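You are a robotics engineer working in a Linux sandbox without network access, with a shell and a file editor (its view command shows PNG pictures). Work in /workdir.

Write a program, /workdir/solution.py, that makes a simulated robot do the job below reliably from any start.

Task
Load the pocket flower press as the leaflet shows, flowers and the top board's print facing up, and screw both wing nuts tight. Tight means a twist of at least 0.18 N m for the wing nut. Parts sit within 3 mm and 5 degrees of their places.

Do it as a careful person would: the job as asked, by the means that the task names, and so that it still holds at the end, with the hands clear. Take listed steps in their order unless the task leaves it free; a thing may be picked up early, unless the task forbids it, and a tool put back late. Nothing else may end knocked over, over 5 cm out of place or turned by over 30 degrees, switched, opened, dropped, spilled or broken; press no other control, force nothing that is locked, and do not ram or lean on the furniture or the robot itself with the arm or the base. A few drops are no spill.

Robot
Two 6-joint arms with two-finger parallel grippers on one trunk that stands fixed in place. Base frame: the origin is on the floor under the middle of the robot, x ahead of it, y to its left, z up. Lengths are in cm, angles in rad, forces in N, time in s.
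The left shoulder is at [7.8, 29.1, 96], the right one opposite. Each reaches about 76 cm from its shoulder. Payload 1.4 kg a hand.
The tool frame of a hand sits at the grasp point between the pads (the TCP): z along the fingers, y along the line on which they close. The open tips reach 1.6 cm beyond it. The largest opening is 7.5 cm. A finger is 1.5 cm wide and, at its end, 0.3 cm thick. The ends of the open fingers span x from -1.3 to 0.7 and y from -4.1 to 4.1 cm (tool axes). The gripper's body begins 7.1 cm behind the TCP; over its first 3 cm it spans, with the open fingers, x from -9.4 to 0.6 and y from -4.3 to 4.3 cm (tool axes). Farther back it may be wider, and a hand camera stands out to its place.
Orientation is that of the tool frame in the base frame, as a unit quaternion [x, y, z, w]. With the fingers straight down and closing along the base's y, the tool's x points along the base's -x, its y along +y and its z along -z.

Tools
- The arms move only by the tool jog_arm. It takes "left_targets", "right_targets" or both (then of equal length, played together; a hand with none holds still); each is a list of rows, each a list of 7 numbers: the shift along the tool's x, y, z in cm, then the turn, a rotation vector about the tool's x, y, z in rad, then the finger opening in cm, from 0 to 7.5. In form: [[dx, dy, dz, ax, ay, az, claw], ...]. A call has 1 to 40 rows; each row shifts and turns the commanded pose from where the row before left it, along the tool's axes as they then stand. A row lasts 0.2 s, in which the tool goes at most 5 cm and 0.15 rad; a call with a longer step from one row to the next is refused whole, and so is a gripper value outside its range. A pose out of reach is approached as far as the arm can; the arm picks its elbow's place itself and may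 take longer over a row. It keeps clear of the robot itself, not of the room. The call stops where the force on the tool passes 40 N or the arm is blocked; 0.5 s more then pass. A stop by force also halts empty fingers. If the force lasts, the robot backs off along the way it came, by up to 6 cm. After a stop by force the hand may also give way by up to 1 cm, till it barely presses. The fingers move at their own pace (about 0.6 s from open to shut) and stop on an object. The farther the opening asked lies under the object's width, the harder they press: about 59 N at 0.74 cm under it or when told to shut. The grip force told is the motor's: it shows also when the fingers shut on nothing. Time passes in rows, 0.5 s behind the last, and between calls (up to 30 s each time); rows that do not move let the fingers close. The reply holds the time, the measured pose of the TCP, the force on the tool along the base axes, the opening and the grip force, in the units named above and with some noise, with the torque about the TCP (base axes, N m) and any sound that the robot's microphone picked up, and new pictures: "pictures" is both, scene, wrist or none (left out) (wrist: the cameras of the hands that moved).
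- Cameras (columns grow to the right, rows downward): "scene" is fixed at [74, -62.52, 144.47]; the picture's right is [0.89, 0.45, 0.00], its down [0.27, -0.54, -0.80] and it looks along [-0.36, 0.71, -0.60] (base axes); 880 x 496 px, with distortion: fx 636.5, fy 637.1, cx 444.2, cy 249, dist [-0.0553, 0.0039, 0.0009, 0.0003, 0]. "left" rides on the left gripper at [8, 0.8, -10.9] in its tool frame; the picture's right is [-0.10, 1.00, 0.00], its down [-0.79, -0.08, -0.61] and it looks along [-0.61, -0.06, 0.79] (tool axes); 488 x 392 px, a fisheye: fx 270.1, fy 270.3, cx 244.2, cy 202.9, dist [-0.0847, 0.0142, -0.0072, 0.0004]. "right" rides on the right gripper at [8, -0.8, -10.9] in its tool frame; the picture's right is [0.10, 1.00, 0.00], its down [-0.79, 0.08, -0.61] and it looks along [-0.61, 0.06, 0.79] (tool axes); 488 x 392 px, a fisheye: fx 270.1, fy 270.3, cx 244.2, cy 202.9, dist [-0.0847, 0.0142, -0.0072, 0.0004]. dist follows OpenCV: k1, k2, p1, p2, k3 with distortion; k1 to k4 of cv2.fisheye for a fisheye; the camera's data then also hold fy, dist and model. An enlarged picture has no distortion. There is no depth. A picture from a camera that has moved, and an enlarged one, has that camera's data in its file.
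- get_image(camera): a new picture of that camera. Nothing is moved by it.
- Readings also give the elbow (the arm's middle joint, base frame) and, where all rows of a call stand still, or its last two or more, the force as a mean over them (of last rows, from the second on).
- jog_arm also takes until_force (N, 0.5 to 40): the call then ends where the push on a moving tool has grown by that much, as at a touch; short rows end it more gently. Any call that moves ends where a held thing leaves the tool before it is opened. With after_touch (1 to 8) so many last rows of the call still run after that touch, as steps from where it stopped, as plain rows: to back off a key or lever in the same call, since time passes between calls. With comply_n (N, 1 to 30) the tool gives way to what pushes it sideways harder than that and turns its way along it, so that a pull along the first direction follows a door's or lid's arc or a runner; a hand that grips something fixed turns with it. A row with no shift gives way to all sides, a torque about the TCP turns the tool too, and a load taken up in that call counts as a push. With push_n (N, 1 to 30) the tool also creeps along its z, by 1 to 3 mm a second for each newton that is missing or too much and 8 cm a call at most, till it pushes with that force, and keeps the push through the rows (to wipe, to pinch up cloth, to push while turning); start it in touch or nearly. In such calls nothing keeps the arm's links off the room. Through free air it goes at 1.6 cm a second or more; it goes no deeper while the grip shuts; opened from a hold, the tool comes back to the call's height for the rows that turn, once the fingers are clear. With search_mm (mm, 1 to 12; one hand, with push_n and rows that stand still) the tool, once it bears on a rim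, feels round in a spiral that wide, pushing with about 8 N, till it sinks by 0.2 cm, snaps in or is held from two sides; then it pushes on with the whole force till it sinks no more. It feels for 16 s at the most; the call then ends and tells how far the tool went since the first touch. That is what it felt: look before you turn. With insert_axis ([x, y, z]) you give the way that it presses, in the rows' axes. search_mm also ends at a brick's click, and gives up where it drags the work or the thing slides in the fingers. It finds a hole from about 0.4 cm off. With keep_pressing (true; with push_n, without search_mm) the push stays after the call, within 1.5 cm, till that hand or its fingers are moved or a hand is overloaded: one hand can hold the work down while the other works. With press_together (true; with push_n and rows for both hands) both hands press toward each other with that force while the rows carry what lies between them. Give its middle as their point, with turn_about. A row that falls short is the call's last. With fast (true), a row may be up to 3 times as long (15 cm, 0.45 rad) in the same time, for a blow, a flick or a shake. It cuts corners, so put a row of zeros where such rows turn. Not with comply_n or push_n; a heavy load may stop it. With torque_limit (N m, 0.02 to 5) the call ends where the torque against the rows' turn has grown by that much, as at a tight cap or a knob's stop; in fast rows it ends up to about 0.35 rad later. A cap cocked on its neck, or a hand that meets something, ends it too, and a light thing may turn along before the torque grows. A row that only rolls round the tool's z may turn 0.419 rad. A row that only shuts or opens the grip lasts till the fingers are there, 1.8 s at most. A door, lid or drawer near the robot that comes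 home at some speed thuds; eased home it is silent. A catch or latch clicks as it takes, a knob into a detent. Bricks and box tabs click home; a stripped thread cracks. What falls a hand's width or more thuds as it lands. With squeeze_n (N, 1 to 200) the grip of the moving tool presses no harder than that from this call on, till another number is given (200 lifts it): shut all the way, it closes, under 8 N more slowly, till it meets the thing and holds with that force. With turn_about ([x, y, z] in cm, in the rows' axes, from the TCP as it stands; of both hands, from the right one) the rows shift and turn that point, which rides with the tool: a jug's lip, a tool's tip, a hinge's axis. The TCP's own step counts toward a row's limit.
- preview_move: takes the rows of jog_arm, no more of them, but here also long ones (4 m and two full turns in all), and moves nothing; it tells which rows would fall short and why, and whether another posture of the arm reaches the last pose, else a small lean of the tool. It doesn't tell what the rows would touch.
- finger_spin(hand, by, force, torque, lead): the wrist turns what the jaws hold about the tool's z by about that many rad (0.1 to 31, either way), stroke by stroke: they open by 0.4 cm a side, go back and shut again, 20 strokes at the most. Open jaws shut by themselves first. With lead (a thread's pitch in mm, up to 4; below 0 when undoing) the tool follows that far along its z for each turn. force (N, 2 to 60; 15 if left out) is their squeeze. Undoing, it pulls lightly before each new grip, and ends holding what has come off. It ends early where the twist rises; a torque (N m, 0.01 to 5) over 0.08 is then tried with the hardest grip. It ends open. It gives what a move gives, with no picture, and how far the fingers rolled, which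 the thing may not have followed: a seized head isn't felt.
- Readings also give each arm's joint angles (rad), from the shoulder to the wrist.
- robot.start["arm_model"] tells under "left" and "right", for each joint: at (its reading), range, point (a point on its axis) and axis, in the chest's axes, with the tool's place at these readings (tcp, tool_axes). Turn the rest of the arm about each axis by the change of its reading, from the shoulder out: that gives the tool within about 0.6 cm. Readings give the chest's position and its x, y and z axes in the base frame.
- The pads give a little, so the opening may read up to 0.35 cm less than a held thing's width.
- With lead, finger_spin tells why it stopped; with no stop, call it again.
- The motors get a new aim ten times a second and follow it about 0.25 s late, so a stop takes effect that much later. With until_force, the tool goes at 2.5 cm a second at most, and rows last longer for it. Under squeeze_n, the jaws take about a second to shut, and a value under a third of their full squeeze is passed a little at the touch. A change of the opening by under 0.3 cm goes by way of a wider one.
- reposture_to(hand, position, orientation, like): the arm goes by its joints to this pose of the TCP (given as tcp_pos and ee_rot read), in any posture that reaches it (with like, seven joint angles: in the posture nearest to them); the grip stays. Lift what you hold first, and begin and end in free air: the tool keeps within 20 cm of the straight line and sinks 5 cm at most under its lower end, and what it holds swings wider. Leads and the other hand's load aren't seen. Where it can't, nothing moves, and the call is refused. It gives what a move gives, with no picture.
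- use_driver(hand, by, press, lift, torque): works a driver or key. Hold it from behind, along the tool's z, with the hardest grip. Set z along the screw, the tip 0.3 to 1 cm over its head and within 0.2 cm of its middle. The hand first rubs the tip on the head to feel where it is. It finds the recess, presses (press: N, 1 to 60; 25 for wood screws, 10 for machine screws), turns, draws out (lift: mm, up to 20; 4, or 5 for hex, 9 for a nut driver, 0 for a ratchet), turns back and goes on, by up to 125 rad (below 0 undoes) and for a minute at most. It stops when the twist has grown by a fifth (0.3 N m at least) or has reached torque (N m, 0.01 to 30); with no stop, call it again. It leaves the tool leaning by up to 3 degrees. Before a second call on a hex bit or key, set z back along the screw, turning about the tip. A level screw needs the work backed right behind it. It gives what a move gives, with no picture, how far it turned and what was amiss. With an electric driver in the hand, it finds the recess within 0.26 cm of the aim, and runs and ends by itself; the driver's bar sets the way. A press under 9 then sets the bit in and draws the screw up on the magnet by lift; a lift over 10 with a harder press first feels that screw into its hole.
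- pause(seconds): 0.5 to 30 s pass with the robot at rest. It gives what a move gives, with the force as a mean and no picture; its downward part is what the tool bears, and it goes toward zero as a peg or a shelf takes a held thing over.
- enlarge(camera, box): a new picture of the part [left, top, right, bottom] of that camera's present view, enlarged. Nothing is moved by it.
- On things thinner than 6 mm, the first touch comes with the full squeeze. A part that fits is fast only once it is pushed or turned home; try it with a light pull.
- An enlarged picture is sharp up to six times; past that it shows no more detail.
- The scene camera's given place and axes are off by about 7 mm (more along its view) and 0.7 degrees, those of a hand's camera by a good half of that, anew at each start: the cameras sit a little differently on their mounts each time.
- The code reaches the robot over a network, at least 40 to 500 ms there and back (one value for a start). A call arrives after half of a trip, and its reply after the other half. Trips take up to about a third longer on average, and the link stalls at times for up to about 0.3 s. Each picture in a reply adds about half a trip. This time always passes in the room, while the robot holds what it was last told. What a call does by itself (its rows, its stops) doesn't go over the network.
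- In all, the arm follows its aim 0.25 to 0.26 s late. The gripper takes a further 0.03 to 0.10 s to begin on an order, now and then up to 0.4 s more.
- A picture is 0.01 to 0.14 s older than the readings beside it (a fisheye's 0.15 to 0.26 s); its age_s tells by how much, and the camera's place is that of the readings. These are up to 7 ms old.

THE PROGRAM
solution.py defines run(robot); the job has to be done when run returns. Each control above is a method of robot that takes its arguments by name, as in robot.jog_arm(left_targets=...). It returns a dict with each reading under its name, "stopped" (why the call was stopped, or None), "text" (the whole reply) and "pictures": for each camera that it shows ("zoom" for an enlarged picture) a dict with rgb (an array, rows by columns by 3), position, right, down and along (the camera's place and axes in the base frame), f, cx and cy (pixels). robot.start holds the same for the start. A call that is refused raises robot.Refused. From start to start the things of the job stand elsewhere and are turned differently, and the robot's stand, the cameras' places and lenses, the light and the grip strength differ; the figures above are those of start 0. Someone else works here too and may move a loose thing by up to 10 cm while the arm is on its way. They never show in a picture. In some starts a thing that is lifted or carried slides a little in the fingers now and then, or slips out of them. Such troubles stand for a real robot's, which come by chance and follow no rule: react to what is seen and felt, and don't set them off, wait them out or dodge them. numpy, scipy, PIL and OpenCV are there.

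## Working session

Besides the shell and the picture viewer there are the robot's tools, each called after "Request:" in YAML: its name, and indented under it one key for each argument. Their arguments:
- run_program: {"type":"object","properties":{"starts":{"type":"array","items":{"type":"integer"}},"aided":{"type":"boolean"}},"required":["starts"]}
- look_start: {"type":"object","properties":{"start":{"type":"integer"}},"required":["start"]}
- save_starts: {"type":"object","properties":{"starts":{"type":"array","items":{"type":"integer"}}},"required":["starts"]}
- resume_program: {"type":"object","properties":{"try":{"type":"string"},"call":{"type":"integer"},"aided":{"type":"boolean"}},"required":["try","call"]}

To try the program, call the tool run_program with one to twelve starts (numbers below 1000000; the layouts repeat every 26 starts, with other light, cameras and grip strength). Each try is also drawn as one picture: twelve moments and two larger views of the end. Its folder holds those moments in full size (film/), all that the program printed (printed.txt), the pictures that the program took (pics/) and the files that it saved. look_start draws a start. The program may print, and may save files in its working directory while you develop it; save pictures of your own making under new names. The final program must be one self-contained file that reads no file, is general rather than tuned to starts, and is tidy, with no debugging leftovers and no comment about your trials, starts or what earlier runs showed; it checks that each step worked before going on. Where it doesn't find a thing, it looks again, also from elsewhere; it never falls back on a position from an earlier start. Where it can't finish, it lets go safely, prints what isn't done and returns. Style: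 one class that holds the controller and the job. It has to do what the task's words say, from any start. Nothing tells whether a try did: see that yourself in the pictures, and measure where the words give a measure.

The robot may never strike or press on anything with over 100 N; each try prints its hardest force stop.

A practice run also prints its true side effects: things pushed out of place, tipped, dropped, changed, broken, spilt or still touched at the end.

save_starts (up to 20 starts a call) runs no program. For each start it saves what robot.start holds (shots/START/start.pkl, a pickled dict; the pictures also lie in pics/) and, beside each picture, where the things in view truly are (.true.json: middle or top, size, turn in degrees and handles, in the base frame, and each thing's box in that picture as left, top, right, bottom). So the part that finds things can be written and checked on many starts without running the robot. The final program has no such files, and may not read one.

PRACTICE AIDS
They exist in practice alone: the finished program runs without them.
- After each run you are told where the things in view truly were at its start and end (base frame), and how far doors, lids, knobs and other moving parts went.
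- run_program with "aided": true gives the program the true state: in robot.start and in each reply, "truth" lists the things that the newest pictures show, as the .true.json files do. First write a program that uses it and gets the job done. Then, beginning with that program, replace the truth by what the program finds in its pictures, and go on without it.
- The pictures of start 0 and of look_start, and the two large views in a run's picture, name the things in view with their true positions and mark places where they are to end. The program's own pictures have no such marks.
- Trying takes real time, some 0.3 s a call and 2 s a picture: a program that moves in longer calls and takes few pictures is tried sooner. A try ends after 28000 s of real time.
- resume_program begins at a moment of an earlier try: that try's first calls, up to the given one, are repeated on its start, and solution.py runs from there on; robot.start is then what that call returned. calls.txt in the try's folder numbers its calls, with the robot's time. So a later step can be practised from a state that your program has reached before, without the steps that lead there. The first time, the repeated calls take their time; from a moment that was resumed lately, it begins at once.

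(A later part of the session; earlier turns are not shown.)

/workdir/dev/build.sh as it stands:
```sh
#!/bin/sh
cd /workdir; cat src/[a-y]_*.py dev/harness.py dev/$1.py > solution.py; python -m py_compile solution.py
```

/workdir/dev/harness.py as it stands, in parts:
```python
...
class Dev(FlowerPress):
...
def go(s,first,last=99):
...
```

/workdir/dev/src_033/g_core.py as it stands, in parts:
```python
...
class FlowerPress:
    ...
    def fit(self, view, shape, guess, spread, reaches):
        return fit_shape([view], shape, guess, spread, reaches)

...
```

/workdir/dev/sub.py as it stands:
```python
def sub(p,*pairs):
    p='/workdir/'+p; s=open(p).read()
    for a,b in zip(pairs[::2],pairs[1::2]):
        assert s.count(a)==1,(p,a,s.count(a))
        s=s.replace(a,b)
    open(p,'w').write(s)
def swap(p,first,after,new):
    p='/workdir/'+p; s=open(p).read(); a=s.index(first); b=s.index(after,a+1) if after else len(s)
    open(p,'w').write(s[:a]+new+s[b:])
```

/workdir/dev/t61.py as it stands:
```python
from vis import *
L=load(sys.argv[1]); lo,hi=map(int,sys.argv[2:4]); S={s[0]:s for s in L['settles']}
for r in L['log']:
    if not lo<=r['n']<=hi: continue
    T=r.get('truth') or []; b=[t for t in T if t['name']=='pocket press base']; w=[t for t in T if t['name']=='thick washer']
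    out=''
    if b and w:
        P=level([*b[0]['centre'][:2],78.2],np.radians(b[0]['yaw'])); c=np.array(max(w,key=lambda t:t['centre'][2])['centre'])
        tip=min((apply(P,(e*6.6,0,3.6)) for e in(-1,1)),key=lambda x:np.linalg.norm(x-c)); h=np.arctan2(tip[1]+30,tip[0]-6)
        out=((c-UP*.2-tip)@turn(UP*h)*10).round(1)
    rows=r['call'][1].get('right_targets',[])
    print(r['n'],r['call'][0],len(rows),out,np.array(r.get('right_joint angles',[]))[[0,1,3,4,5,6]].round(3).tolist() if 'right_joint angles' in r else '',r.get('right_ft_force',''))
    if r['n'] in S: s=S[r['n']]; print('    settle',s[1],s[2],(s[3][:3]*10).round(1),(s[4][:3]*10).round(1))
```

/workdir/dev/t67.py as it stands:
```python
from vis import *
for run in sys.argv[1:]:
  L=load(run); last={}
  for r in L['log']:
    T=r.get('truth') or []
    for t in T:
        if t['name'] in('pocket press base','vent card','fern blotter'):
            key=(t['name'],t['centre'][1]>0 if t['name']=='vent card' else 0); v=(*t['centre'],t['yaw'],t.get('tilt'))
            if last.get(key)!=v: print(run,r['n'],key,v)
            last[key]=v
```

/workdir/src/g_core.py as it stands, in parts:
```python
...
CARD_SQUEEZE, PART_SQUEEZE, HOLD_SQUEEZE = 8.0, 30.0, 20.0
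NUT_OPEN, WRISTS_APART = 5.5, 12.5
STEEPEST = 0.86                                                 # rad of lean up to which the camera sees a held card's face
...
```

```bash
cd /workdir/dev; sed -i 's/WRISTS_APART = 5.5, 12.5/WRISTS_APART = 5.5, 11.9/' ../src/g_core.py; cat > e22.py <<'E'
def run(robot):
    s=Dev(robot,'039_start110','s12'); go(s,12)
E
python t61.py 039_start110 202 263 | cut -c1-110 | grep -v settle | head -64; cd ..; sh dev/build.sh e22; for r in runs/039_*; do echo $r $(grep -c "bare_tip" $r/log.txt) $(grep -c "tip_by_washer" $r/log.txt) $(grep -c "lower_card" $r/log.txt); done
```

```text
202 enlarge 0 [-4.  -3.6 15. ]  
203 jog_arm 4 [ 0.5 -3.1  2. ] [0.956, 0.899, 1.225, 0.354, 1.504, -0.047] [1.2, -0.3, 1.3]
204 jog_arm 3 [ 1.6 -1.1  2. ] [0.956, 0.901, 1.225, 0.347, 1.496, -0.047] [2.8, 3.6, -1.0]
205 jog_arm 22 [ 5.2 -1.2  0. ] [0.955, 0.904, 1.239, 0.309, 1.497, -0.049] [-6.7, -8.0, 1.4]
206 enlarge 0 [ 5.2 -1.2  0. ]  
207 jog_arm 4 [ 2.4 -0.6  8. ] [0.956, 0.892, 1.216, 0.36, 1.497, -0.047] [0.9, 0.3, -0.1]
208 enlarge 0 [ 2.4 -0.6  8. ]  
209 jog_arm 4 [-1.7  0.3  2. ] [0.96, 0.892, 1.241, 0.346, 1.504, -0.047] [1.8, 2.1, 0.9]
210 jog_arm 3 [-1.5  1.7  2. ] [0.96, 0.892, 1.241, 0.344, 1.497, -0.047] [-0.6, -1.5, 0.5]
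211 jog_arm 3 [-0.1  1.4  3. ] [0.958, 0.892, 1.241, 0.337, 1.496, -0.047] [0.3, 0.3, -0.6]
212 jog_arm 3 [-0.9  0.8  2. ] [0.958, 0.892, 1.241, 0.34, 1.499, -0.044] [0.4, 0.1, -1.2]
213 jog_arm 3 [-0.6  2.2  1. ] [0.958, 0.89, 1.248, 0.332, 1.492, -0.044] [2.5, 3.4, 0.3]
214 jog_arm 3 [-0.9  0.8  0. ] [0.958, 0.892, 1.25, 0.332, 1.499, -0.044] [0.5, -0.7, -0.8]
215 jog_arm 3 [-0.6  2.2  0. ] [0.958, 0.892, 1.251, 0.326, 1.492, -0.045] [-2.6, -3.5, 0.2]
216 jog_arm 3 [-0.6  2.2  0. ] [0.956, 0.892, 1.251, 0.325, 1.492, -0.047] [2.3, 2.4, 0.6]
217 jog_arm 22 [4.4 1.9 0. ] [0.956, 0.894, 1.265, 0.286, 1.492, -0.045] [-2.7, -1.3, 0.7]
218 enlarge 0 [4.4 1.9 0. ]  
219 jog_arm 4 [2.2 1.6 8. ] [0.958, 0.881, 1.241, 0.333, 1.492, -0.045] [-1.3, -2.4, -1.4]
220 enlarge 0 [2.2 1.6 8. ]  
221 jog_arm 3 [ 1.6 -1.1  8. ] [0.958, 0.885, 1.237, 0.339, 1.504, -0.049] [0.3, -0.3, 1.1]
222 jog_arm 3 [ 3.3 -0.   7. ] [0.956, 0.887, 1.239, 0.325, 1.503, -0.033] [1.5, 2.2, 1.3]
223 jog_arm 3 [ 1.  -0.3  1. ] [0.958, 0.894, 1.246, 0.325, 1.501, -0.052] [-0.2, -0.6, 0.3]
224 jog_arm 3 [ 1.  -0.3  1. ] [0.958, 0.894, 1.248, 0.325, 1.501, -0.047] [-0.7, 0.4, 0.6]
225 jog_arm 3 [2.2 1.6 2. ] [0.956, 0.894, 1.248, 0.316, 1.494, -0.049] [2.4, 2.1, 0.7]
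226 jog_arm 3 [0.5 0.5 1. ] [0.956, 0.894, 1.248, 0.326, 1.494, -0.049] [-1.2, -1.5, -0.1]
227 jog_arm 3 [1.3 1.1 1. ] [0.956, 0.894, 1.248, 0.321, 1.497, -0.047] [0.4, 0.7, 0.5]
228 jog_arm 3 [1.3 1.1 1. ] [0.958, 0.894, 1.248, 0.319, 1.497, -0.047] [0.2, -1.6, 1.2]
229 jog_arm 22 [ 0.7  0.4 -1. ] [0.958, 0.895, 1.262, 0.293, 1.497, -0.047] [-3.7, -4.1, 1.7]
230 enlarge 0 [ 0.7  0.4 -1. ]  
231 jog_arm 4 [-1.5  0.2  8. ] [0.956, 0.881, 1.237, 0.346, 1.496, -0.051] [3.5, 4.8, -0.8]
232 enlarge 0 [-1.5  0.2  8. ]  
233 jog_arm 4 [ 4. -1.  5.] [0.96, 0.911, 1.196, 0.358, 1.504, -0.045] [2.4, 2.4, 0.6]
234 jog_arm 3 [ 5.4 -1.3  4. ] [0.958, 0.915, 1.196, 0.353, 1.504, -0.045] [0.7, 1.5, 0.6]
235 jog_arm 3 [ 4. -1.  0.] [0.956, 0.922, 1.196, 0.353, 1.503, -0.045] [-0.4, 1.1, -0.8]
236 jog_arm 3 [ 4. -1.  0.] [0.958, 0.922, 1.196, 0.353, 1.504, -0.045] [-1.2, -1.3, -1.3]
237 jog_arm 3 [ 4. -1.  0.] [0.958, 0.923, 1.194, 0.353, 1.504, -0.045] [-2.7, -3.3, -0.2]
238 jog_arm 3 [ 5.4 -1.3  1. ] [0.958, 0.923, 1.192, 0.349, 1.503, -0.045] [-4.9, -6.3, 0.8]
239 jog_arm 3 [ 5.4 -1.3  1. ] [0.958, 0.923, 1.192, 0.353, 1.504, -0.045] [-2.8, -3.4, 0.8]
240 jog_arm 3 [ 4. -1.  0.] [0.96, 0.922, 1.192, 0.358, 1.504, -0.045] [0.6, -0.3, 0.0]
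241 jog_arm 22 [ 8.5 -0.5  0. ] [0.96, 0.923, 1.206, 0.319, 1.506, -0.045] [-0.4, 1.1, 1.5]
242 enlarge 0 [ 8.5 -0.5  0. ]  
243 jog_arm 4 [ 6.3 -0.7 10. ] [0.958, 0.909, 1.18, 0.374, 1.504, -0.045] [0.9, 0.7, -0.5]
244 enlarge 0 [ 6.3 -0.7 10. ]  
245 jog_arm 4 [ 1.8 -1.3  3. ] [0.96, 0.909, 1.208, 0.354, 1.508, -0.045] [-1.8, -2.3, -0.2]
246 jog_arm 3 [3.8 1.2 4. ] [0.96, 0.909, 1.208, 0.346, 1.496, -0.045] [-1.4, -0.7, 0.3]
247 jog_arm 3 [4.3 0.4 4. ] [0.96, 0.909, 1.206, 0.346, 1.497, -0.045] [-1.6, -2.9, 0.2]
248 jog_arm 3 [4.3 0.4 4. ] [0.96, 0.909, 1.206, 0.346, 1.499, -0.045] [-3.5, -5.3, -0.6]
249 jog_arm 3 [3.8 1.2 4. ] [0.958, 0.909, 1.206, 0.346, 1.494, -0.045] [-1.5, -2.2, -0.2]
250 jog_arm 3 [4.3 0.4 4. ] [0.958, 0.909, 1.206, 0.346, 1.499, -0.045] [0.5, 0.4, -0.5]
251 jog_arm 3 [3.2 2.1 4. ] [0.96, 0.909, 1.206, 0.349, 1.492, -0.045] [1.7, 2.7, -0.4]
252 jog_arm 3 [5.2 0.9 2. ] [0.96, 0.913, 1.206, 0.342, 1.496, -0.045] [1.0, -0.2, 0.1]
253 jog_arm 22 [8.8 0.9 0. ] [0.958, 0.918, 1.218, 0.3, 1.497, -0.044] [0.8, 1.9, 0.1]
254 enlarge 0 [8.8 0.9 0. ]  
255 jog_arm 4 [6.  1.5 8. ] [0.96, 0.904, 1.199, 0.351, 1.496, -0.044] [2.7, 4.6, -0.7]
256 enlarge 0 [6.  1.5 8. ]  
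257 jog_arm 4 [-1.5  0.2  0. ] [0.96, 0.901, 1.234, 0.337, 1.503, -0.045] [-2.9, -3.5, -0.1]
258 jog_arm 3 [-0.9 -0.7  0. ] [0.96, 0.901, 1.234, 0.337, 1.506, -0.047] [0.8, 0.2, 1.1]
259 jog_arm 3 [-0.9 -0.7  0. ] [0.96, 0.901, 1.234, 0.337, 1.506, -0.047] [-3.0, -5.7, -0.4]
260 jog_arm 3 [-2.3 -0.4  0. ] [0.958, 0.901, 1.234, 0.342, 1.504, -0.047] [-1.3, -1.4, -0.3]
261 jog_arm 3 [-0.4 -1.5  2. ] [0.958, 0.897, 1.234, 0.337, 1.508, -0.047] [1.0, 3.2, 0.6]
262 jog_arm 22 [-0.1 -0.1 -7. ] [0.96, 0.911, 1.248, 0.304, 1.506, -0.044] [-2.9, -4.0, -0.8]
263 enlarge 0 [-0.1 -0.1 -7. ]  
runs/039_start106 4 4 5
runs/039_start107 2 4 6
runs/039_start108 5 4 5
runs/039_start109 3 4 6
runs/039_start110 7 4 6
runs/039_start112 3 4 6
runs/039_start115 6 4 7
runs/039_start116 4 5 5
runs/039_start120 4 4 6
runs/039_start123 2 4 5
runs/039_start127 2 5 5
runs/039_start131 3 4 7
```

Request:
resume_program:
  try: "039_start110"
  call: 441
  aided: true

```text
start 110: the program ran to its end; ended at 1409 s after 171 calls; force stops 0; side effects: none; picture: runs/040_start110/film.png
truly, at the start (base frame, cm): pocket press base middle [46.9, 19.2, 78.9], turned -42.0 degrees; fern blotter middle [65.9, 10.7, 77.8], turned -41.0 degrees; vent card middle [53.7, 24.7, 77.8], turned -45.0 degrees; daisy blotter middle [40.2, 42.0, 77.8], turned -48.0 degrees; vent card middle [40.3, 13.7, 77.8], turned -47.0 degrees; top board middle [44.8, 50.3, 78.1], turned -50.0 degrees; thick washer middle [49.4, 1.3, 78.0], turned -38.0 degrees; thick washer middle [53.8, -2.2, 78.0], turned -38.0 degrees; wing nut middle [52.2, 4.8, 77.7], turned -38.0 degrees; wing nut middle [56.6, 1.3, 77.7], turned -38.0 degrees; waxed sheet middle [30.4, 34.6, 76.0], turned 135.0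 degrees; drying rest middle [40.3, 13.7, 76.8], turned -47.0 degrees; drying rest middle [40.2, 42.0, 76.8], turned -48.0 degrees; drying rest middle [53.7, 24.7, 76.8], turned -45.0 degrees; drying rest middle [44.8, 50.3, 76.8], turned -50.0 degrees; peg board middle [53.0, 1.3, 77.0], turned -38.0 degrees
truly, at the end (base frame, cm): pocket press base middle [46.3, 18.0, 78.9], turned -44.0 degrees; fern blotter middle [46.4, 18.0, 78.4], turned -44.0 degrees; vent card middle [46.4, 17.9, 79.6], turned -43.0 degrees; daisy blotter middle [46.4, 18.0, 79.2], turned -43.0 degrees; vent card middle [46.4, 17.9, 78.8], turned -43.0 degrees; top board middle [46.2, 18.1, 80.3], turned -43.0 degrees; thick washer middle [41.6, 22.7, 81.0], turned -10.0 degrees; thick washer middle [51.0, 13.5, 81.0], turned -27.0 degrees; wing nut middle [51.1, 13.5, 82.1], turned 103.0 degrees; wing nut middle [41.5, 22.6, 82.1], turned -9.0 degrees; waxed sheet middle [30.4, 34.6, 76.0], turned 135.0 degrees; drying rest middle [40.2, 42.0, 76.8], turned -48.0 degrees; drying rest middle [44.8, 50.3, 76.8], turned -50.0 degrees; paper cup middle [34.5, 60.0, 80.5], turned 135.0 degrees; drying rest middle [53.7, 24.7, 76.8], turned -45.0 degrees; drying rest middle [38.6, 11.5, 76.8], turned -40.0 degrees
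DONE  cpu 14 calls 612 clock 1409
```

```bash
cd /workdir; grep -v "sight_nut" runs/040_start110/log.txt | cut -c1-150
```

```text
441 CP s12 t974 wall2042
444 find_press<442 left -> rec q 0.26 0.65 0.65 (42.14 13.57 78.20 | 0.0 -0.0 -45.4)
447 find_press<445 right -> rec q 0.60 (42.96 14.23 78.20 | 0.0 -0.0 -44.5)
447 plan_swing<447 right 1 -> rec q [ 45.     1.54 103.54]
449 plan_hold<449 right 1 -> rec q [34.38 11.54]
454 hold_nut<445 -> None q 0.82 0.81 0.82 3.24 h11
454 plan_swing<454 left -1 -> rec q [ 42.   -96.27  12.59]
459 turn_nut<458 left rec -> False q w1.24 gent0 to h-96 T0.05 t1023
462 turn_nut<461 left rec -> False q w3.24 gent0 to h-96 T0.06 t1032
465 turn_nut<464 left rec -> False q w1.24 gent0 to h-96 T0.05 t1041
468 turn_nut<467 left rec -> False q w3.24 gent0 to h-96 T0.11 t1050
471 turn_nut<470 left rec -> False q w1.24 gent0 to h-96 T0.08 t1059
474 turn_nut<473 left rec -> False q w3.24 gent0 to h-96 T0.05 t1067
477 turn_nut<476 left rec -> False q w1.24 gent0 to h-96 T0.08 t1077
481 turn_nut<480 left rec -> False q w3.24 gent0 to h-96 T0.05 t1087
484 turn_nut<483 left rec -> False q w1.24 gent0 to h-96 T0.10 t1096
488 turn_nut<487 left rec -> False q w3.24 gent0 to h-96 T0.05 t1106
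491 turn_nut<490 left rec -> False q w1.24 gent0 to h-96 T0.08 t1115
495 turn_nut<494 left rec -> False q w3.24 gent0 to h-96 T0.09 t1125
498 turn_nut<497 left rec -> False q w1.24 gent0 to h-96 T0.06 t1134
501 turn_nut<500 left rec -> False q w3.24 gent0 to h-96 T0.08 t1143
504 turn_nut<503 left rec -> False q w1.24 gent0 to h-96 T0.05 t1153
507 turn_nut<506 left rec -> False q w3.24 gent0 to h-96 T0.07 t1161
510 turn_nut<509 left rec -> False q w1.24 gent0 to h-96 T0.04 t1170
515 turn_nut<513 left rec -> False q w3.24 gent1 to h-96 T0.06 t1188
519 turn_nut<517 left rec -> False q w1.22 gent1 to h-96 T0.07 t1204
   >> 523 jog_arm ['stopped in row 23 (left hand): the torque grew by the amount asked; the commanded pose is now the measured one']
537 turn_nut<521 left rec -> False q w3.24 gent1 to h-102 T0.01 t1241
   >> 542 jog_arm ['stopped in row 4 (left hand): the torque grew by the amount asked; the commanded pose is now the measured one']
557 turn_nut<540 left rec -> True q w1.16 gent1 to h-38 T0.05 t1273
559 screw<454 left -> True q 0.74 0.74 0.76 
563 CP s13 t1291 wall2830
566 find_press<564 right -> rec q 0.61 (43.39 14.76 78.20 | 0.0 -0.0 -49.6)
569 find_press<567 left -> rec q 0.25 0.68 0.68 (42.72 13.63 78.20 | 0.0 -0.0 -51.0)
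572 hold_press<567 -> None q 0.25 0.68 0.68 5.16
572 plan_swing<572 right 1 -> rec q [ 45.     7.64 103.64]
   >> 581 jog_arm ['stopped in row 4 (right hand): the torque grew by the amount asked; the commanded pose is now the measured one']
591 turn_nut<579 right rec -> True q w1.13 gent1 to h75 T0.07 t1355
593 screw<572 right -> True q 0.84 0.81 0.91 
597 CP s14 t1375 wall3048
599 find_press<597 left -> rec q 0.27 0.28 0.65 (42.58 13.61 78.20 | 0.0 -0.0 -51.9)
601 find_press<599 left -> rec q 0.60 (42.60 13.77 78.20 | 0.0 -0.0 -51.9)
605 hold_press<599 -> None q 0.60 5.16
610 find_press<608 left -> rec q 0.23 0.64 0.64 (45.78 17.52 78.20 | 0.0 -0.0 -43.5)
610 slide_press<599 -> None q 0.23 0.64 0.64 
610 CP end t1402 wall3088
```

```bash
cd /workdir; awk '$1>=38 && $1<=100' runs/039_start123/log.txt | cut -c1-130; echo; awk '$1>=38 && $1<=92' runs/039_start107/log.txt | cut -c1-130; echo; awk '$1>=215 && $1<=245' runs/039_start115/log.txt | cut -c1-130; cd dev; python t67.py 039_start123 | grep fern | head -14 | cut -c14-;  python t67.py 039_start107 | grep fern | head -14 | cut -c14-; python fits.py 039_start115 3 0.6 220
```

```text
38 calibrate<21 right -> True q 0.77 0.75 0.70 (44.30 7.52 78.20 | 0.0 -0.0 -32.1) [ 1.54  0.21 -0.41 -1.23  1.43  1.37] 
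39 CP s1 t97 wall193
41 sight_card<40 left fern -> ((68.34 -0.69 78.27 | -0.1 -0.1 -70.5) True) q 0.78 
52 take_card<39 left fern -> False q 0.78 7.44
54 sight_card<53 left fern -> ((72.32 -0.36 77.28 | 7.6 3.3 -2.5) True) q 0.29 0.28 0.82 
56 sight_card<55 left fern -> ((72.23 -0.09 77.53 | 8.1 3.7 -2.5) True) q 0.79 
68 take_card<52 left fern -> False q 0.28 0.82 0.79 7.5
70 sight_card<69 left fern -> ((72.93 0.28 77.42 | 7.6 4.0 -8.6) True) q 0.88 
82 take_card<68 left fern -> False q 0.88 7.47
84 sight_card<83 left fern -> ((70.38 0.70 77.69 | 8.4 4.8 -9.1) True) q 0.89 
91 take_card<82 left fern -> True q 0.89 5.14
92 see_card<91 left -> rec q 0.90 (-4.97 0.06 6.80 | -0.2 -47.1 179.1)
94 see_card<93 left -> rec q 0.74 (-5.00 0.07 6.85 | -0.1 -47.1 179.1)
97 find_press<95 left -> rec q 0.73 (43.64 6.65 78.20 | 0.0 -0.0 -33.7)
99 see_card<98 left -> rec q 0.77 (-5.04 0.07 6.92 | -0.1 -47.2 179.0)

38 calibrate<21 right -> True q 0.72 0.71 0.68 (43.91 -0.33 78.20 | 0.0 -0.0 -42.8) [-0.92  0.69 -0.33  4.93  0.99  2.55] 
39 CP s1 t89 wall184
41 search<39 fern -> None q 
43 sight_card<42 left fern -> ((63.39 -9.45 77.23 | -0.1 0.5 -20.9) True) q 0.92 
53 take_card<39 left fern -> True q 0.92 5.18
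54 see_card<53 left -> None q 0.45 0.45 0.44 (-5.65 -0.07 5.32 | -0.2 -38.7 -179.9)
61 put_back<54 left -> None q 
65 sight_card<64 left fern -> ((63.52 -9.55 78.27 | -0.3 0.0 -21.5) True) q 0.91 
71 take_card SLIPPED left (56.32 -6.74 85.29 | -0.1 39.1 158.6) 3.19
75 sight_card<74 left fern -> ((63.40 -9.44 78.43 | -0.1 -0.2 -21.0) True) q 0.90 
80 take_card<73 left fern -> True q 0.90 5.16
81 see_card<80 left -> rec q 0.82 (-5.46 -0.08 5.82 | 0.3 -38.8 -179.3)
83 see_card<82 left -> rec q 0.40 0.67 0.67 (-5.47 -0.08 5.87 | 0.4 -38.8 -179.1)
86 find_press<84 left -> rec q 0.70 (44.11 -0.42 78.20 | 0.0 -0.0 -41.6)
88 see_card<87 left -> rec q 0.43 0.69 0.69 (-5.47 -0.08 5.88 | 0.4 -38.9 -179.1)

216 sight_part<215 right washer -> (54.82 -29.18 78.00 | 0.1 0.7 -1.0) q 0.88 
218 take_part<212 right washer -> True q 0.91 0.88 2.08 p14
220 see_part<219 right -> rec q 0.93 [1.5 0.2 17.3]
220 bare_tip<220 rec -1 -> None q 0.46 False
223 find_press<221 right -> rec q 0.74 (44.16 -3.38 78.20 | 0.0 -0.0 -47.6)
225 see_part<224 right -> rec q 0.88 [1.0 1.7 18.6]
225 bare_tip<225 rec -1 -> None q 0.47 False
228 find_press<226 right -> rec q 0.74 (44.08 -3.30 78.20 | 0.0 -0.0 -47.4)
230 see_part<229 right -> rec q 0.92 [0.5 1.6 18.0]
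230 bare_tip<230 rec -1 -> None q 0.44 False
233 find_press<231 right -> rec q 0.74 (44.12 -3.40 78.20 | 0.0 -0.0 -47.5)
235 see_part<234 right -> rec q 0.92 [-1.4 2.2 16.5]
235 bare_tip<235 rec -1 -> [39.79  1.43 81.8 ] q 0.54 0.89 [-1.7 3.5 16.5]
245 see_part<244 right -> rec q 0.85 [-0.6 -0.3 -5.6]
245 thread_part<218 right -1 -> True q 0.54 0.89 0.85 
1 ('fern blotter', 0) (68.8, -0.8, 77.8, -71.0, 0)
48 ('fern blotter', 0) (68.4, -1.9, 77.8, -58.0, 0)
49 ('fern blotter', 0) (68.3, -2.0, 77.8, -57.0, 0)
50 ('fern blotter', 0) (72.8, -0.1, 77.1, -3.0, 9)
64 ('fern blotter', 0) (73.1, 0.3, 77.2, -8.0, 10)
65 ('fern blotter', 0) (73.1, 0.4, 77.2, -9.0, 10)
66 ('fern blotter', 0) (73.2, 0.3, 77.2, -9.0, 9)
79 ('fern blotter', 0) (73.3, 0.3, 77.7, -10.0, 9)
80 ('fern blotter', 0) (70.7, 0.7, 77.7, -10.0, 9)
81 ('fern blotter', 0) (70.8, 0.6, 77.3, -10.0, 10)
90 ('fern blotter', 0) (70.8, 0.6, 77.3, -9.0, 10)
91 ('fern blotter', 0) (71.0, 0.6, 83.1, -9.0, 9)
93 ('fern blotter', 0) (44.9, 7.4, 82.7, -33.0, 1)
95 ('fern blotter', 0) (45.1, 7.3, 86.3, -33.0, 1)
1 ('fern blotter', 0) (64.4, -8.9, 77.8, -21.0, 0)
52 ('fern blotter', 0) (64.4, -8.8, 77.8, -21.0, 0)
53 ('fern blotter', 0) (64.4, -8.8, 83.6, -21.0, 1)
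55 ('fern blotter', 0) (64.4, -8.8, 79.3, -21.0, 1)
56 ('fern blotter', 0) (64.4, -9.0, 79.5, -22.0, 0)
57 ('fern blotter', 0) (64.5, -9.0, 79.4, -22.0, 0)
58 ('fern blotter', 0) (64.3, -8.8, 79.0, -22.0, 1)
60 ('fern blotter', 0) (64.4, -8.9, 79.1, -22.0, 0)
61 ('fern blotter', 0) (64.3, -8.9, 78.1, -22.0, 1)
62 ('fern blotter', 0) (64.4, -8.9, 77.8, -22.0, 0)
70 ('fern blotter', 0) (64.4, -8.9, 77.8, -21.0, 0)
71 ('fern blotter', 0) (64.2, -8.7, 77.8, -21.0, 0)
79 ('fern blotter', 0) (64.2, -8.7, 77.8, -22.0, 0)
80 ('fern blotter', 0) (64.2, -8.6, 82.8, -21.0, 1)
```

View /workdir/dev/a.png

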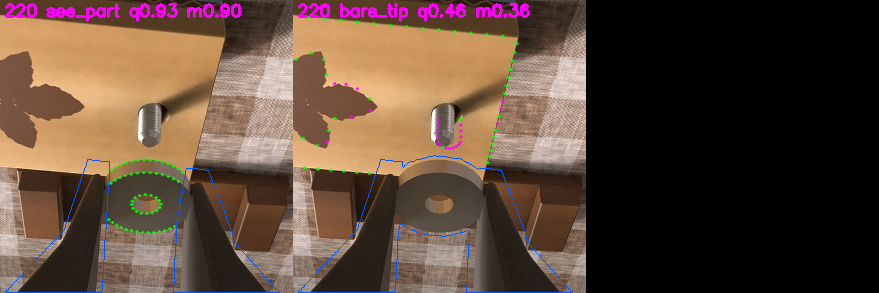

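```bash
cd /workdir && wc -l src/*.py && head -30 src/a_geom.py && grep -n "def run" -A32 src/k_job.py && cat src/z_run.py && grep -n "def bare_tip" -A45 src/i_parts.py
```

```text
   135 src/a_geom.py
    53 src/b_cam.py
   174 src/c_fit.py
   135 src/d_shapes.py
   155 src/e_find.py
   451 src/g_core.py
   302 src/h_cards.py
   225 src/i_parts.py
   217 src/j_screw.py
    66 src/k_job.py
     4 src/z_run.py
  1917 total
import itertools
from types import SimpleNamespace as Record

import cv2
import numpy as np
from scipy import ndimage
from scipy.optimize import least_squares
from scipy.spatial.transform import Rotation

UP = np.array([0.0, 0.0, 1.0])
JOINTS = [0, 1, 3, 4, 5, 6]


def unit(v):
    return v / np.maximum(np.linalg.norm(v, axis=-1, keepdims=True), 1e-12)


def wrap(angle, period=2 * np.pi):
    return (angle + period / 2) % period - period / 2


def turn(vector):
    """Rotation matrix of a rotation vector."""
    return cv2.Rodrigues(np.asarray(vector, float))[0]


def turn_vector(matrix):
    return Rotation.from_matrix(matrix).as_rotvec()


58:    def run(self):
59-        steps = self.steps()
60-        try:
61-            while steps:
62-                steps[0][1]()
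63-                steps.pop(0)
64-        except (Unfinished, self.robot.Refused) as reason:
65-            print(f"Stopped: {reason}. Not done: {', '.join(name for name, _ in steps)}.")
66-        self.withdraw()


def run(robot):
    FlowerPress(robot).run()
111:    def bare_tip(self, view, end, tip):
112-        """The tip of a bare bolt near `tip`, or None. Its distance shows poorly, so it is taken to keep its height."""
113-        guess = shifted(self.press, tip - self.bolt_tip(end))
114-        fit = fit_shape(view, self.press_outline, guess, [0.3, 0.3, 0.2, 0.01, 0.01, 0.01], (30, 10, 4))
115-        if fit.quality < 0.5:
116-            return None
117-        eye, seen = view.pose[:3, 3], apply(fit.pose, (end * HOLE_X, 0, BOLT_HEIGHT))
118-        seen = eye + (seen - eye) * (tip - eye)[2] / (seen - eye)[2]
119-        bolt = fit_shape(view, bare_bolt, frame(seen), [0.3, 0.3, 0.01, 0.01, 0.01, 0.001], (40, 10, 4))
120-        return bolt.pose[:3, 3] if bolt.quality > 0.78 and bolt.shown > 0.95 else seen
121-
122-    def see_part(self, arm, tip):
123-        """Measure how the part lies in the fingers. Returns the picture, which takes in the bolt, with the part masked."""
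124-        held = arm.held
125-        guess = self.tool(arm) @ held.pose
126-        view = self.look(arm, np.vstack([apply(guess, drum(2.0, -1.0, 1.2)), tip + drum(1.8 if held.kind == "nut" else 3.0, -1.2, 0)]), mask_load=False)
127-        for spread, reaches in (([0.15] * 3 + [0.04] * 3, (16, 6, 4)), ([0.4] * 3 + [0.2] * 3, (50, 16, 4))):
128-            fit = fit_shape(view, PARTS[held.kind].shape, guess, spread, reaches)
129-            if fit.quality > 0.6:
130-                held.pose = inverse(view.tool) @ fit.pose
131-                break
132-        self.mask_load(arm, view)
133-        return view
134-
135-    def thread_part(self, arm, end):
136-        """Set the held part on a bolt. Returns whether a washer is well over it, or a nut has taken the thread."""
137-        held, tip = arm.held, self.bolt_tip(end)
138-        is_nut, mouth = held.kind == "nut", (0, 0, -PARTS[held.kind].height)
139-        heading, hover, drift = self.bearing(arm, tip)[0], 1.4 if is_nut else 1.8, np.zeros(3)
140-
141-        def tool_for(height):
142-            yaw = heading + yaw_of(self.tool(arm) @ held.pose) - self.heading(arm)
143-            return level(tip + UP * (height - mouth[2]), yaw) @ inverse(held.pose)
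144-
145-        def gap():
146-            return apply(self.tool(arm) @ held.pose, mouth) - tip
147-
148-        self.travel(arm, tool_for(hover))
149-        for attempt, aside in enumerate(PROBES * 2):
150-            view = self.see_part(arm, tip)
151-            seen = self.tip_by_washer(view, tip, view.tool @ held.pose) if is_nut else self.bare_tip(view, end, tip)
152-            if seen is None:
153-                self.move(arm, shifted(self.tool(arm), UP * 3))
154-                self.locate_press(arm)
155-                tip = self.bolt_tip(end)
156-                heading = self.bearing(arm, tip)[0] + 0.3 * (attempt % 3 - 1)
```

```bash
cd /workdir && cat src/k_job.py && sed -n 1,60p src/g_core.py && grep -n "def withdraw" -A32 src/*.py
```

```text
    # ---- the job ---------------------------------------------------------------------------------------------

    def steps(self):
        """The leaflet's steps in their order, each with its name."""
        def part(kind, arm):
            return lambda: self.put_on(kind, self.own_end(arm))

        return [("finding the press", self.survey),
                *((f"laying the {kind}", lambda kind=kind: self.lay(kind)) for kind in LAYERS),
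                ("placing the press within both hands' reach", self.draw_near),
                ("the first washer", part("washer", self.right)),
                ("the second washer", part("washer", self.left)),
                ("the first wing nut", part("nut", self.right)),
                ("screwing the first wing nut", lambda: self.tighten(self.right, VERY_TIGHT)),
                ("the second wing nut", part("nut", self.left)),
                ("screwing the second wing nut", lambda: self.tighten(self.left, TIGHT)),
                ("trying the first wing nut again", lambda: self.tighten(self.right, TIGHT + 0.05)),
                ("sliding the press back to its place", self.slide_back)]

    def slide_press(self, place):
        """Slide the press over the table to a pose, with the left hand."""
        arm = self.left
        self.hold_press()
        self.move(arm, self.within_reach(arm, place @ inverse(self.press) @ self.tool(arm)), pace=0.25)
        self.press = place
        self.let_go(arm)
        self.locate_press(arm)

    def draw_near(self):
        """Slide the press toward the right arm if that could not work at its bolts."""
        self.home = self.press
        excess = self.bearing(self.right, self.bolt_tip(self.own_end(self.right)))[1] - 57.0
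        if excess > 1.0:
            self.slide_press(shifted(self.press, unit((self.right.hub - self.press[:3, 3]) * [1, 1, 0]) * excess))

    def slide_back(self):
        """Return the press to where it stood if the work has shifted or turned it far."""
        self.locate_press(self.left)
        for _ in range(2):
            way = difference(self.home, self.press)
            if np.linalg.norm(way[:3]) > 3.5 or abs(way[5]) > 0.38:
                self.slide_press(self.home)

    def withdraw(self):
        """Put down whatever is held and take both hands away."""
        for arm in self.arms:
            if arm.held:
                try:
                    self.put_back(arm)
                except Slipped:
                    pass
            if self.tool(arm)[2, 3] < CARRY - 0.5 or arm.held:
                self.let_go(arm)
        for arm in self.arms:
            self.park(arm)

    def run(self):
        steps = self.steps()
        try:
            while steps:
                steps[0][1]()
                steps.pop(0)
        except (Unfinished, self.robot.Refused) as reason:
            print(f"Stopped: {reason}. Not done: {', '.join(name for name, _ in steps)}.")
        self.withdraw()


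FRICTION = np.array([4.5, 14.0, 10.0, 6.0, 8.0, 6.5]) / 1000    # rad by which each joint trails its command
PLAY = 0.0031                                                   # rad of slack between the first motor and the arm
OPEN = 7.5
CARRY = 86.0                                                    # tool height that clears everything on the table
CARD_SQUEEZE, PART_SQUEEZE, HOLD_SQUEEZE = 8.0, 30.0, 20.0
NUT_OPEN, WRISTS_APART = 5.5, 11.9
STEEPEST = 0.86                                                 # rad of lean up to which the camera sees a held card's face
LEAD, NEARLY_DOWN = 0.1, 0.05                                   # the thread's pitch; the gap under a nut that calls for care
TIGHT, VERY_TIGHT = 0.36, 0.56                                  # N m as read, of which up to 0.1 is the wrist's friction
PROBES = [(0, 0), (0, 0), (-0.15, 0), (0, 0.12), (0.15, 0), (0, -0.12), (-0.3, 0)]    # aims round a bolt, try by try
PINCH = np.array([0.1, 0.0, 1.15])                              # where the pads hold a small part, in tool axes


class Unfinished(Exception):
    """A step of the job that could not be done."""


class Slipped(Exception):
    """What a hand carried has left its fingers."""


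class FlowerPress:
    """Drives both arms and loads the press."""

    def __init__(self, robot):
        self.robot = robot
        self.left, self.right = self.arms = [self.make_arm(robot.start, side) for side in ("left", "right")]
        self.seen, self.loose = [], []
        self.press = None
        self.top = np.eye(4)
        self.drawn, self.washers = set(), set()
        self.wings = {}
        self.home = None
        self.parts_near = self.polar(self.right, 0.33, 49, TABLE)

    @property
    def stack(self):
        return self.top[2, 3]

    # ---- arm state -------------------------------------------------------------------------------------------

    @staticmethod
    def make_arm(start, side):
        arm = arm_geometry(start["arm_model"][side], np.array(start["chest position"]))
        arm.side, arm.hub = side, arm.points[0] * [1, 1, 0]
        arm.read, arm.swivel, arm.aim = arm.at.copy(), arm.at[0], arm.at.copy()
        arm.opening = arm.width = min(start[side + "_width"], OPEN)
        arm.camera = make_view(start["pictures"][side])
        arm.given_mount = arm.mount = inverse(arm.tool) @ arm.camera.pose
        arm.offsets, arm.zoom, arm.calibrated, arm.held = np.zeros(6), 1.0, False, None
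        return arm

    def other(self, arm):
        return self.right if arm is self.left else self.left

    @staticmethod
    def linked(arm):
        """The motors' readings, with the first joint where its slack has left it."""
src/k_job.py:45:    def withdraw(self):
src/k_job.py-46-        """Put down whatever is held and take both hands away."""
src/k_job.py-47-        for arm in self.arms:
src/k_job.py-48-            if arm.held:
src/k_job.py-49-                try:
src/k_job.py-50-                    self.put_back(arm)
src/k_job.py-51-                except Slipped:
src/k_job.py-52-                    pass
src/k_job.py-53-            if self.tool(arm)[2, 3] < CARRY - 0.5 or arm.held:
src/k_job.py-54-                self.let_go(arm)
src/k_job.py-55-        for arm in self.arms:
src/k_job.py-56-            self.park(arm)
src/k_job.py-57-
src/k_job.py-58-    def run(self):
src/k_job.py-59-        steps = self.steps()
src/k_job.py-60-        try:
src/k_job.py-61-            while steps:
src/k_job.py-62-                steps[0][1]()
src/k_job.py-63-                steps.pop(0)
src/k_job.py-64-        except (Unfinished, self.robot.Refused) as reason:
src/k_job.py-65-            print(f"Stopped: {reason}. Not done: {', '.join(name for name, _ in steps)}.")
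src/k_job.py-66-        self.withdraw()
```

```bash
cd /workdir && python - <<'E'
import sys; sys.path.insert(0,'dev')
from sub import *
sub('src/i_parts.py',"""        if fit.quality < 0.5:
            return None
        eye, seen""","""        if fit.quality < 0.42:
            return None
        eye, seen""")
sub('src/k_job.py',"except (Unfinished, self.robot.Refused) as reason:","except (Unfinished, self.robot.Refused, np.linalg.LinAlgError) as reason:")
s=open('src/a_geom.py').read()
doc='''"""Load a pocket flower press and screw its wing nuts tight.

The hand cameras are calibrated on the press itself. Each layer, washer and nut is then found by fitting its outline
to a picture, measured again in the fingers and set in place relative to what the same picture shows of the press.
One hand holds the press still while the other turns a nut. Lengths are in cm, angles in rad.
"""
'''
if not s.startswith('"""'): open('src/a_geom.py','w').write(doc+s)
E
cat src/*.py > solution.py && python dev/names.py solution.py; python -m py_compile solution.py && grep -n "open(\|print(\|truth\|import " solution.py; wc -l solution.py; rm -rf dev/src_041; cp -r src dev/src_041; sed -n 1,14p solution.py
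```

```text
undefined set()
unused functions {'__init__'}
unused names {'_'}
unknown self attrs set()
7:import itertools
8:from types import SimpleNamespace as Record
10:import cv2
11:import numpy as np
12:from scipy import ndimage
13:from scipy.optimize import least_squares
14:from scipy.spatial.transform import Rotation
1918:            print(f"Stopped: {reason}. Not done: {', '.join(name for name, _ in steps)}.")
1923 solution.py
"""Load a pocket flower press and screw its wing nuts tight.

The hand cameras are calibrated on the press itself. Each layer, washer and nut is then found by fitting its outline
to a picture, measured again in the fingers and set in place relative to what the same picture shows of the press.
One hand holds the press still while the other turns a nut. Lengths are in cm, angles in rad.
"""
import itertools
from types import SimpleNamespace as Record

import cv2
import numpy as np
from scipy import ndimage
from scipy.optimize import least_squares
from scipy.spatial.transform import Rotation
```

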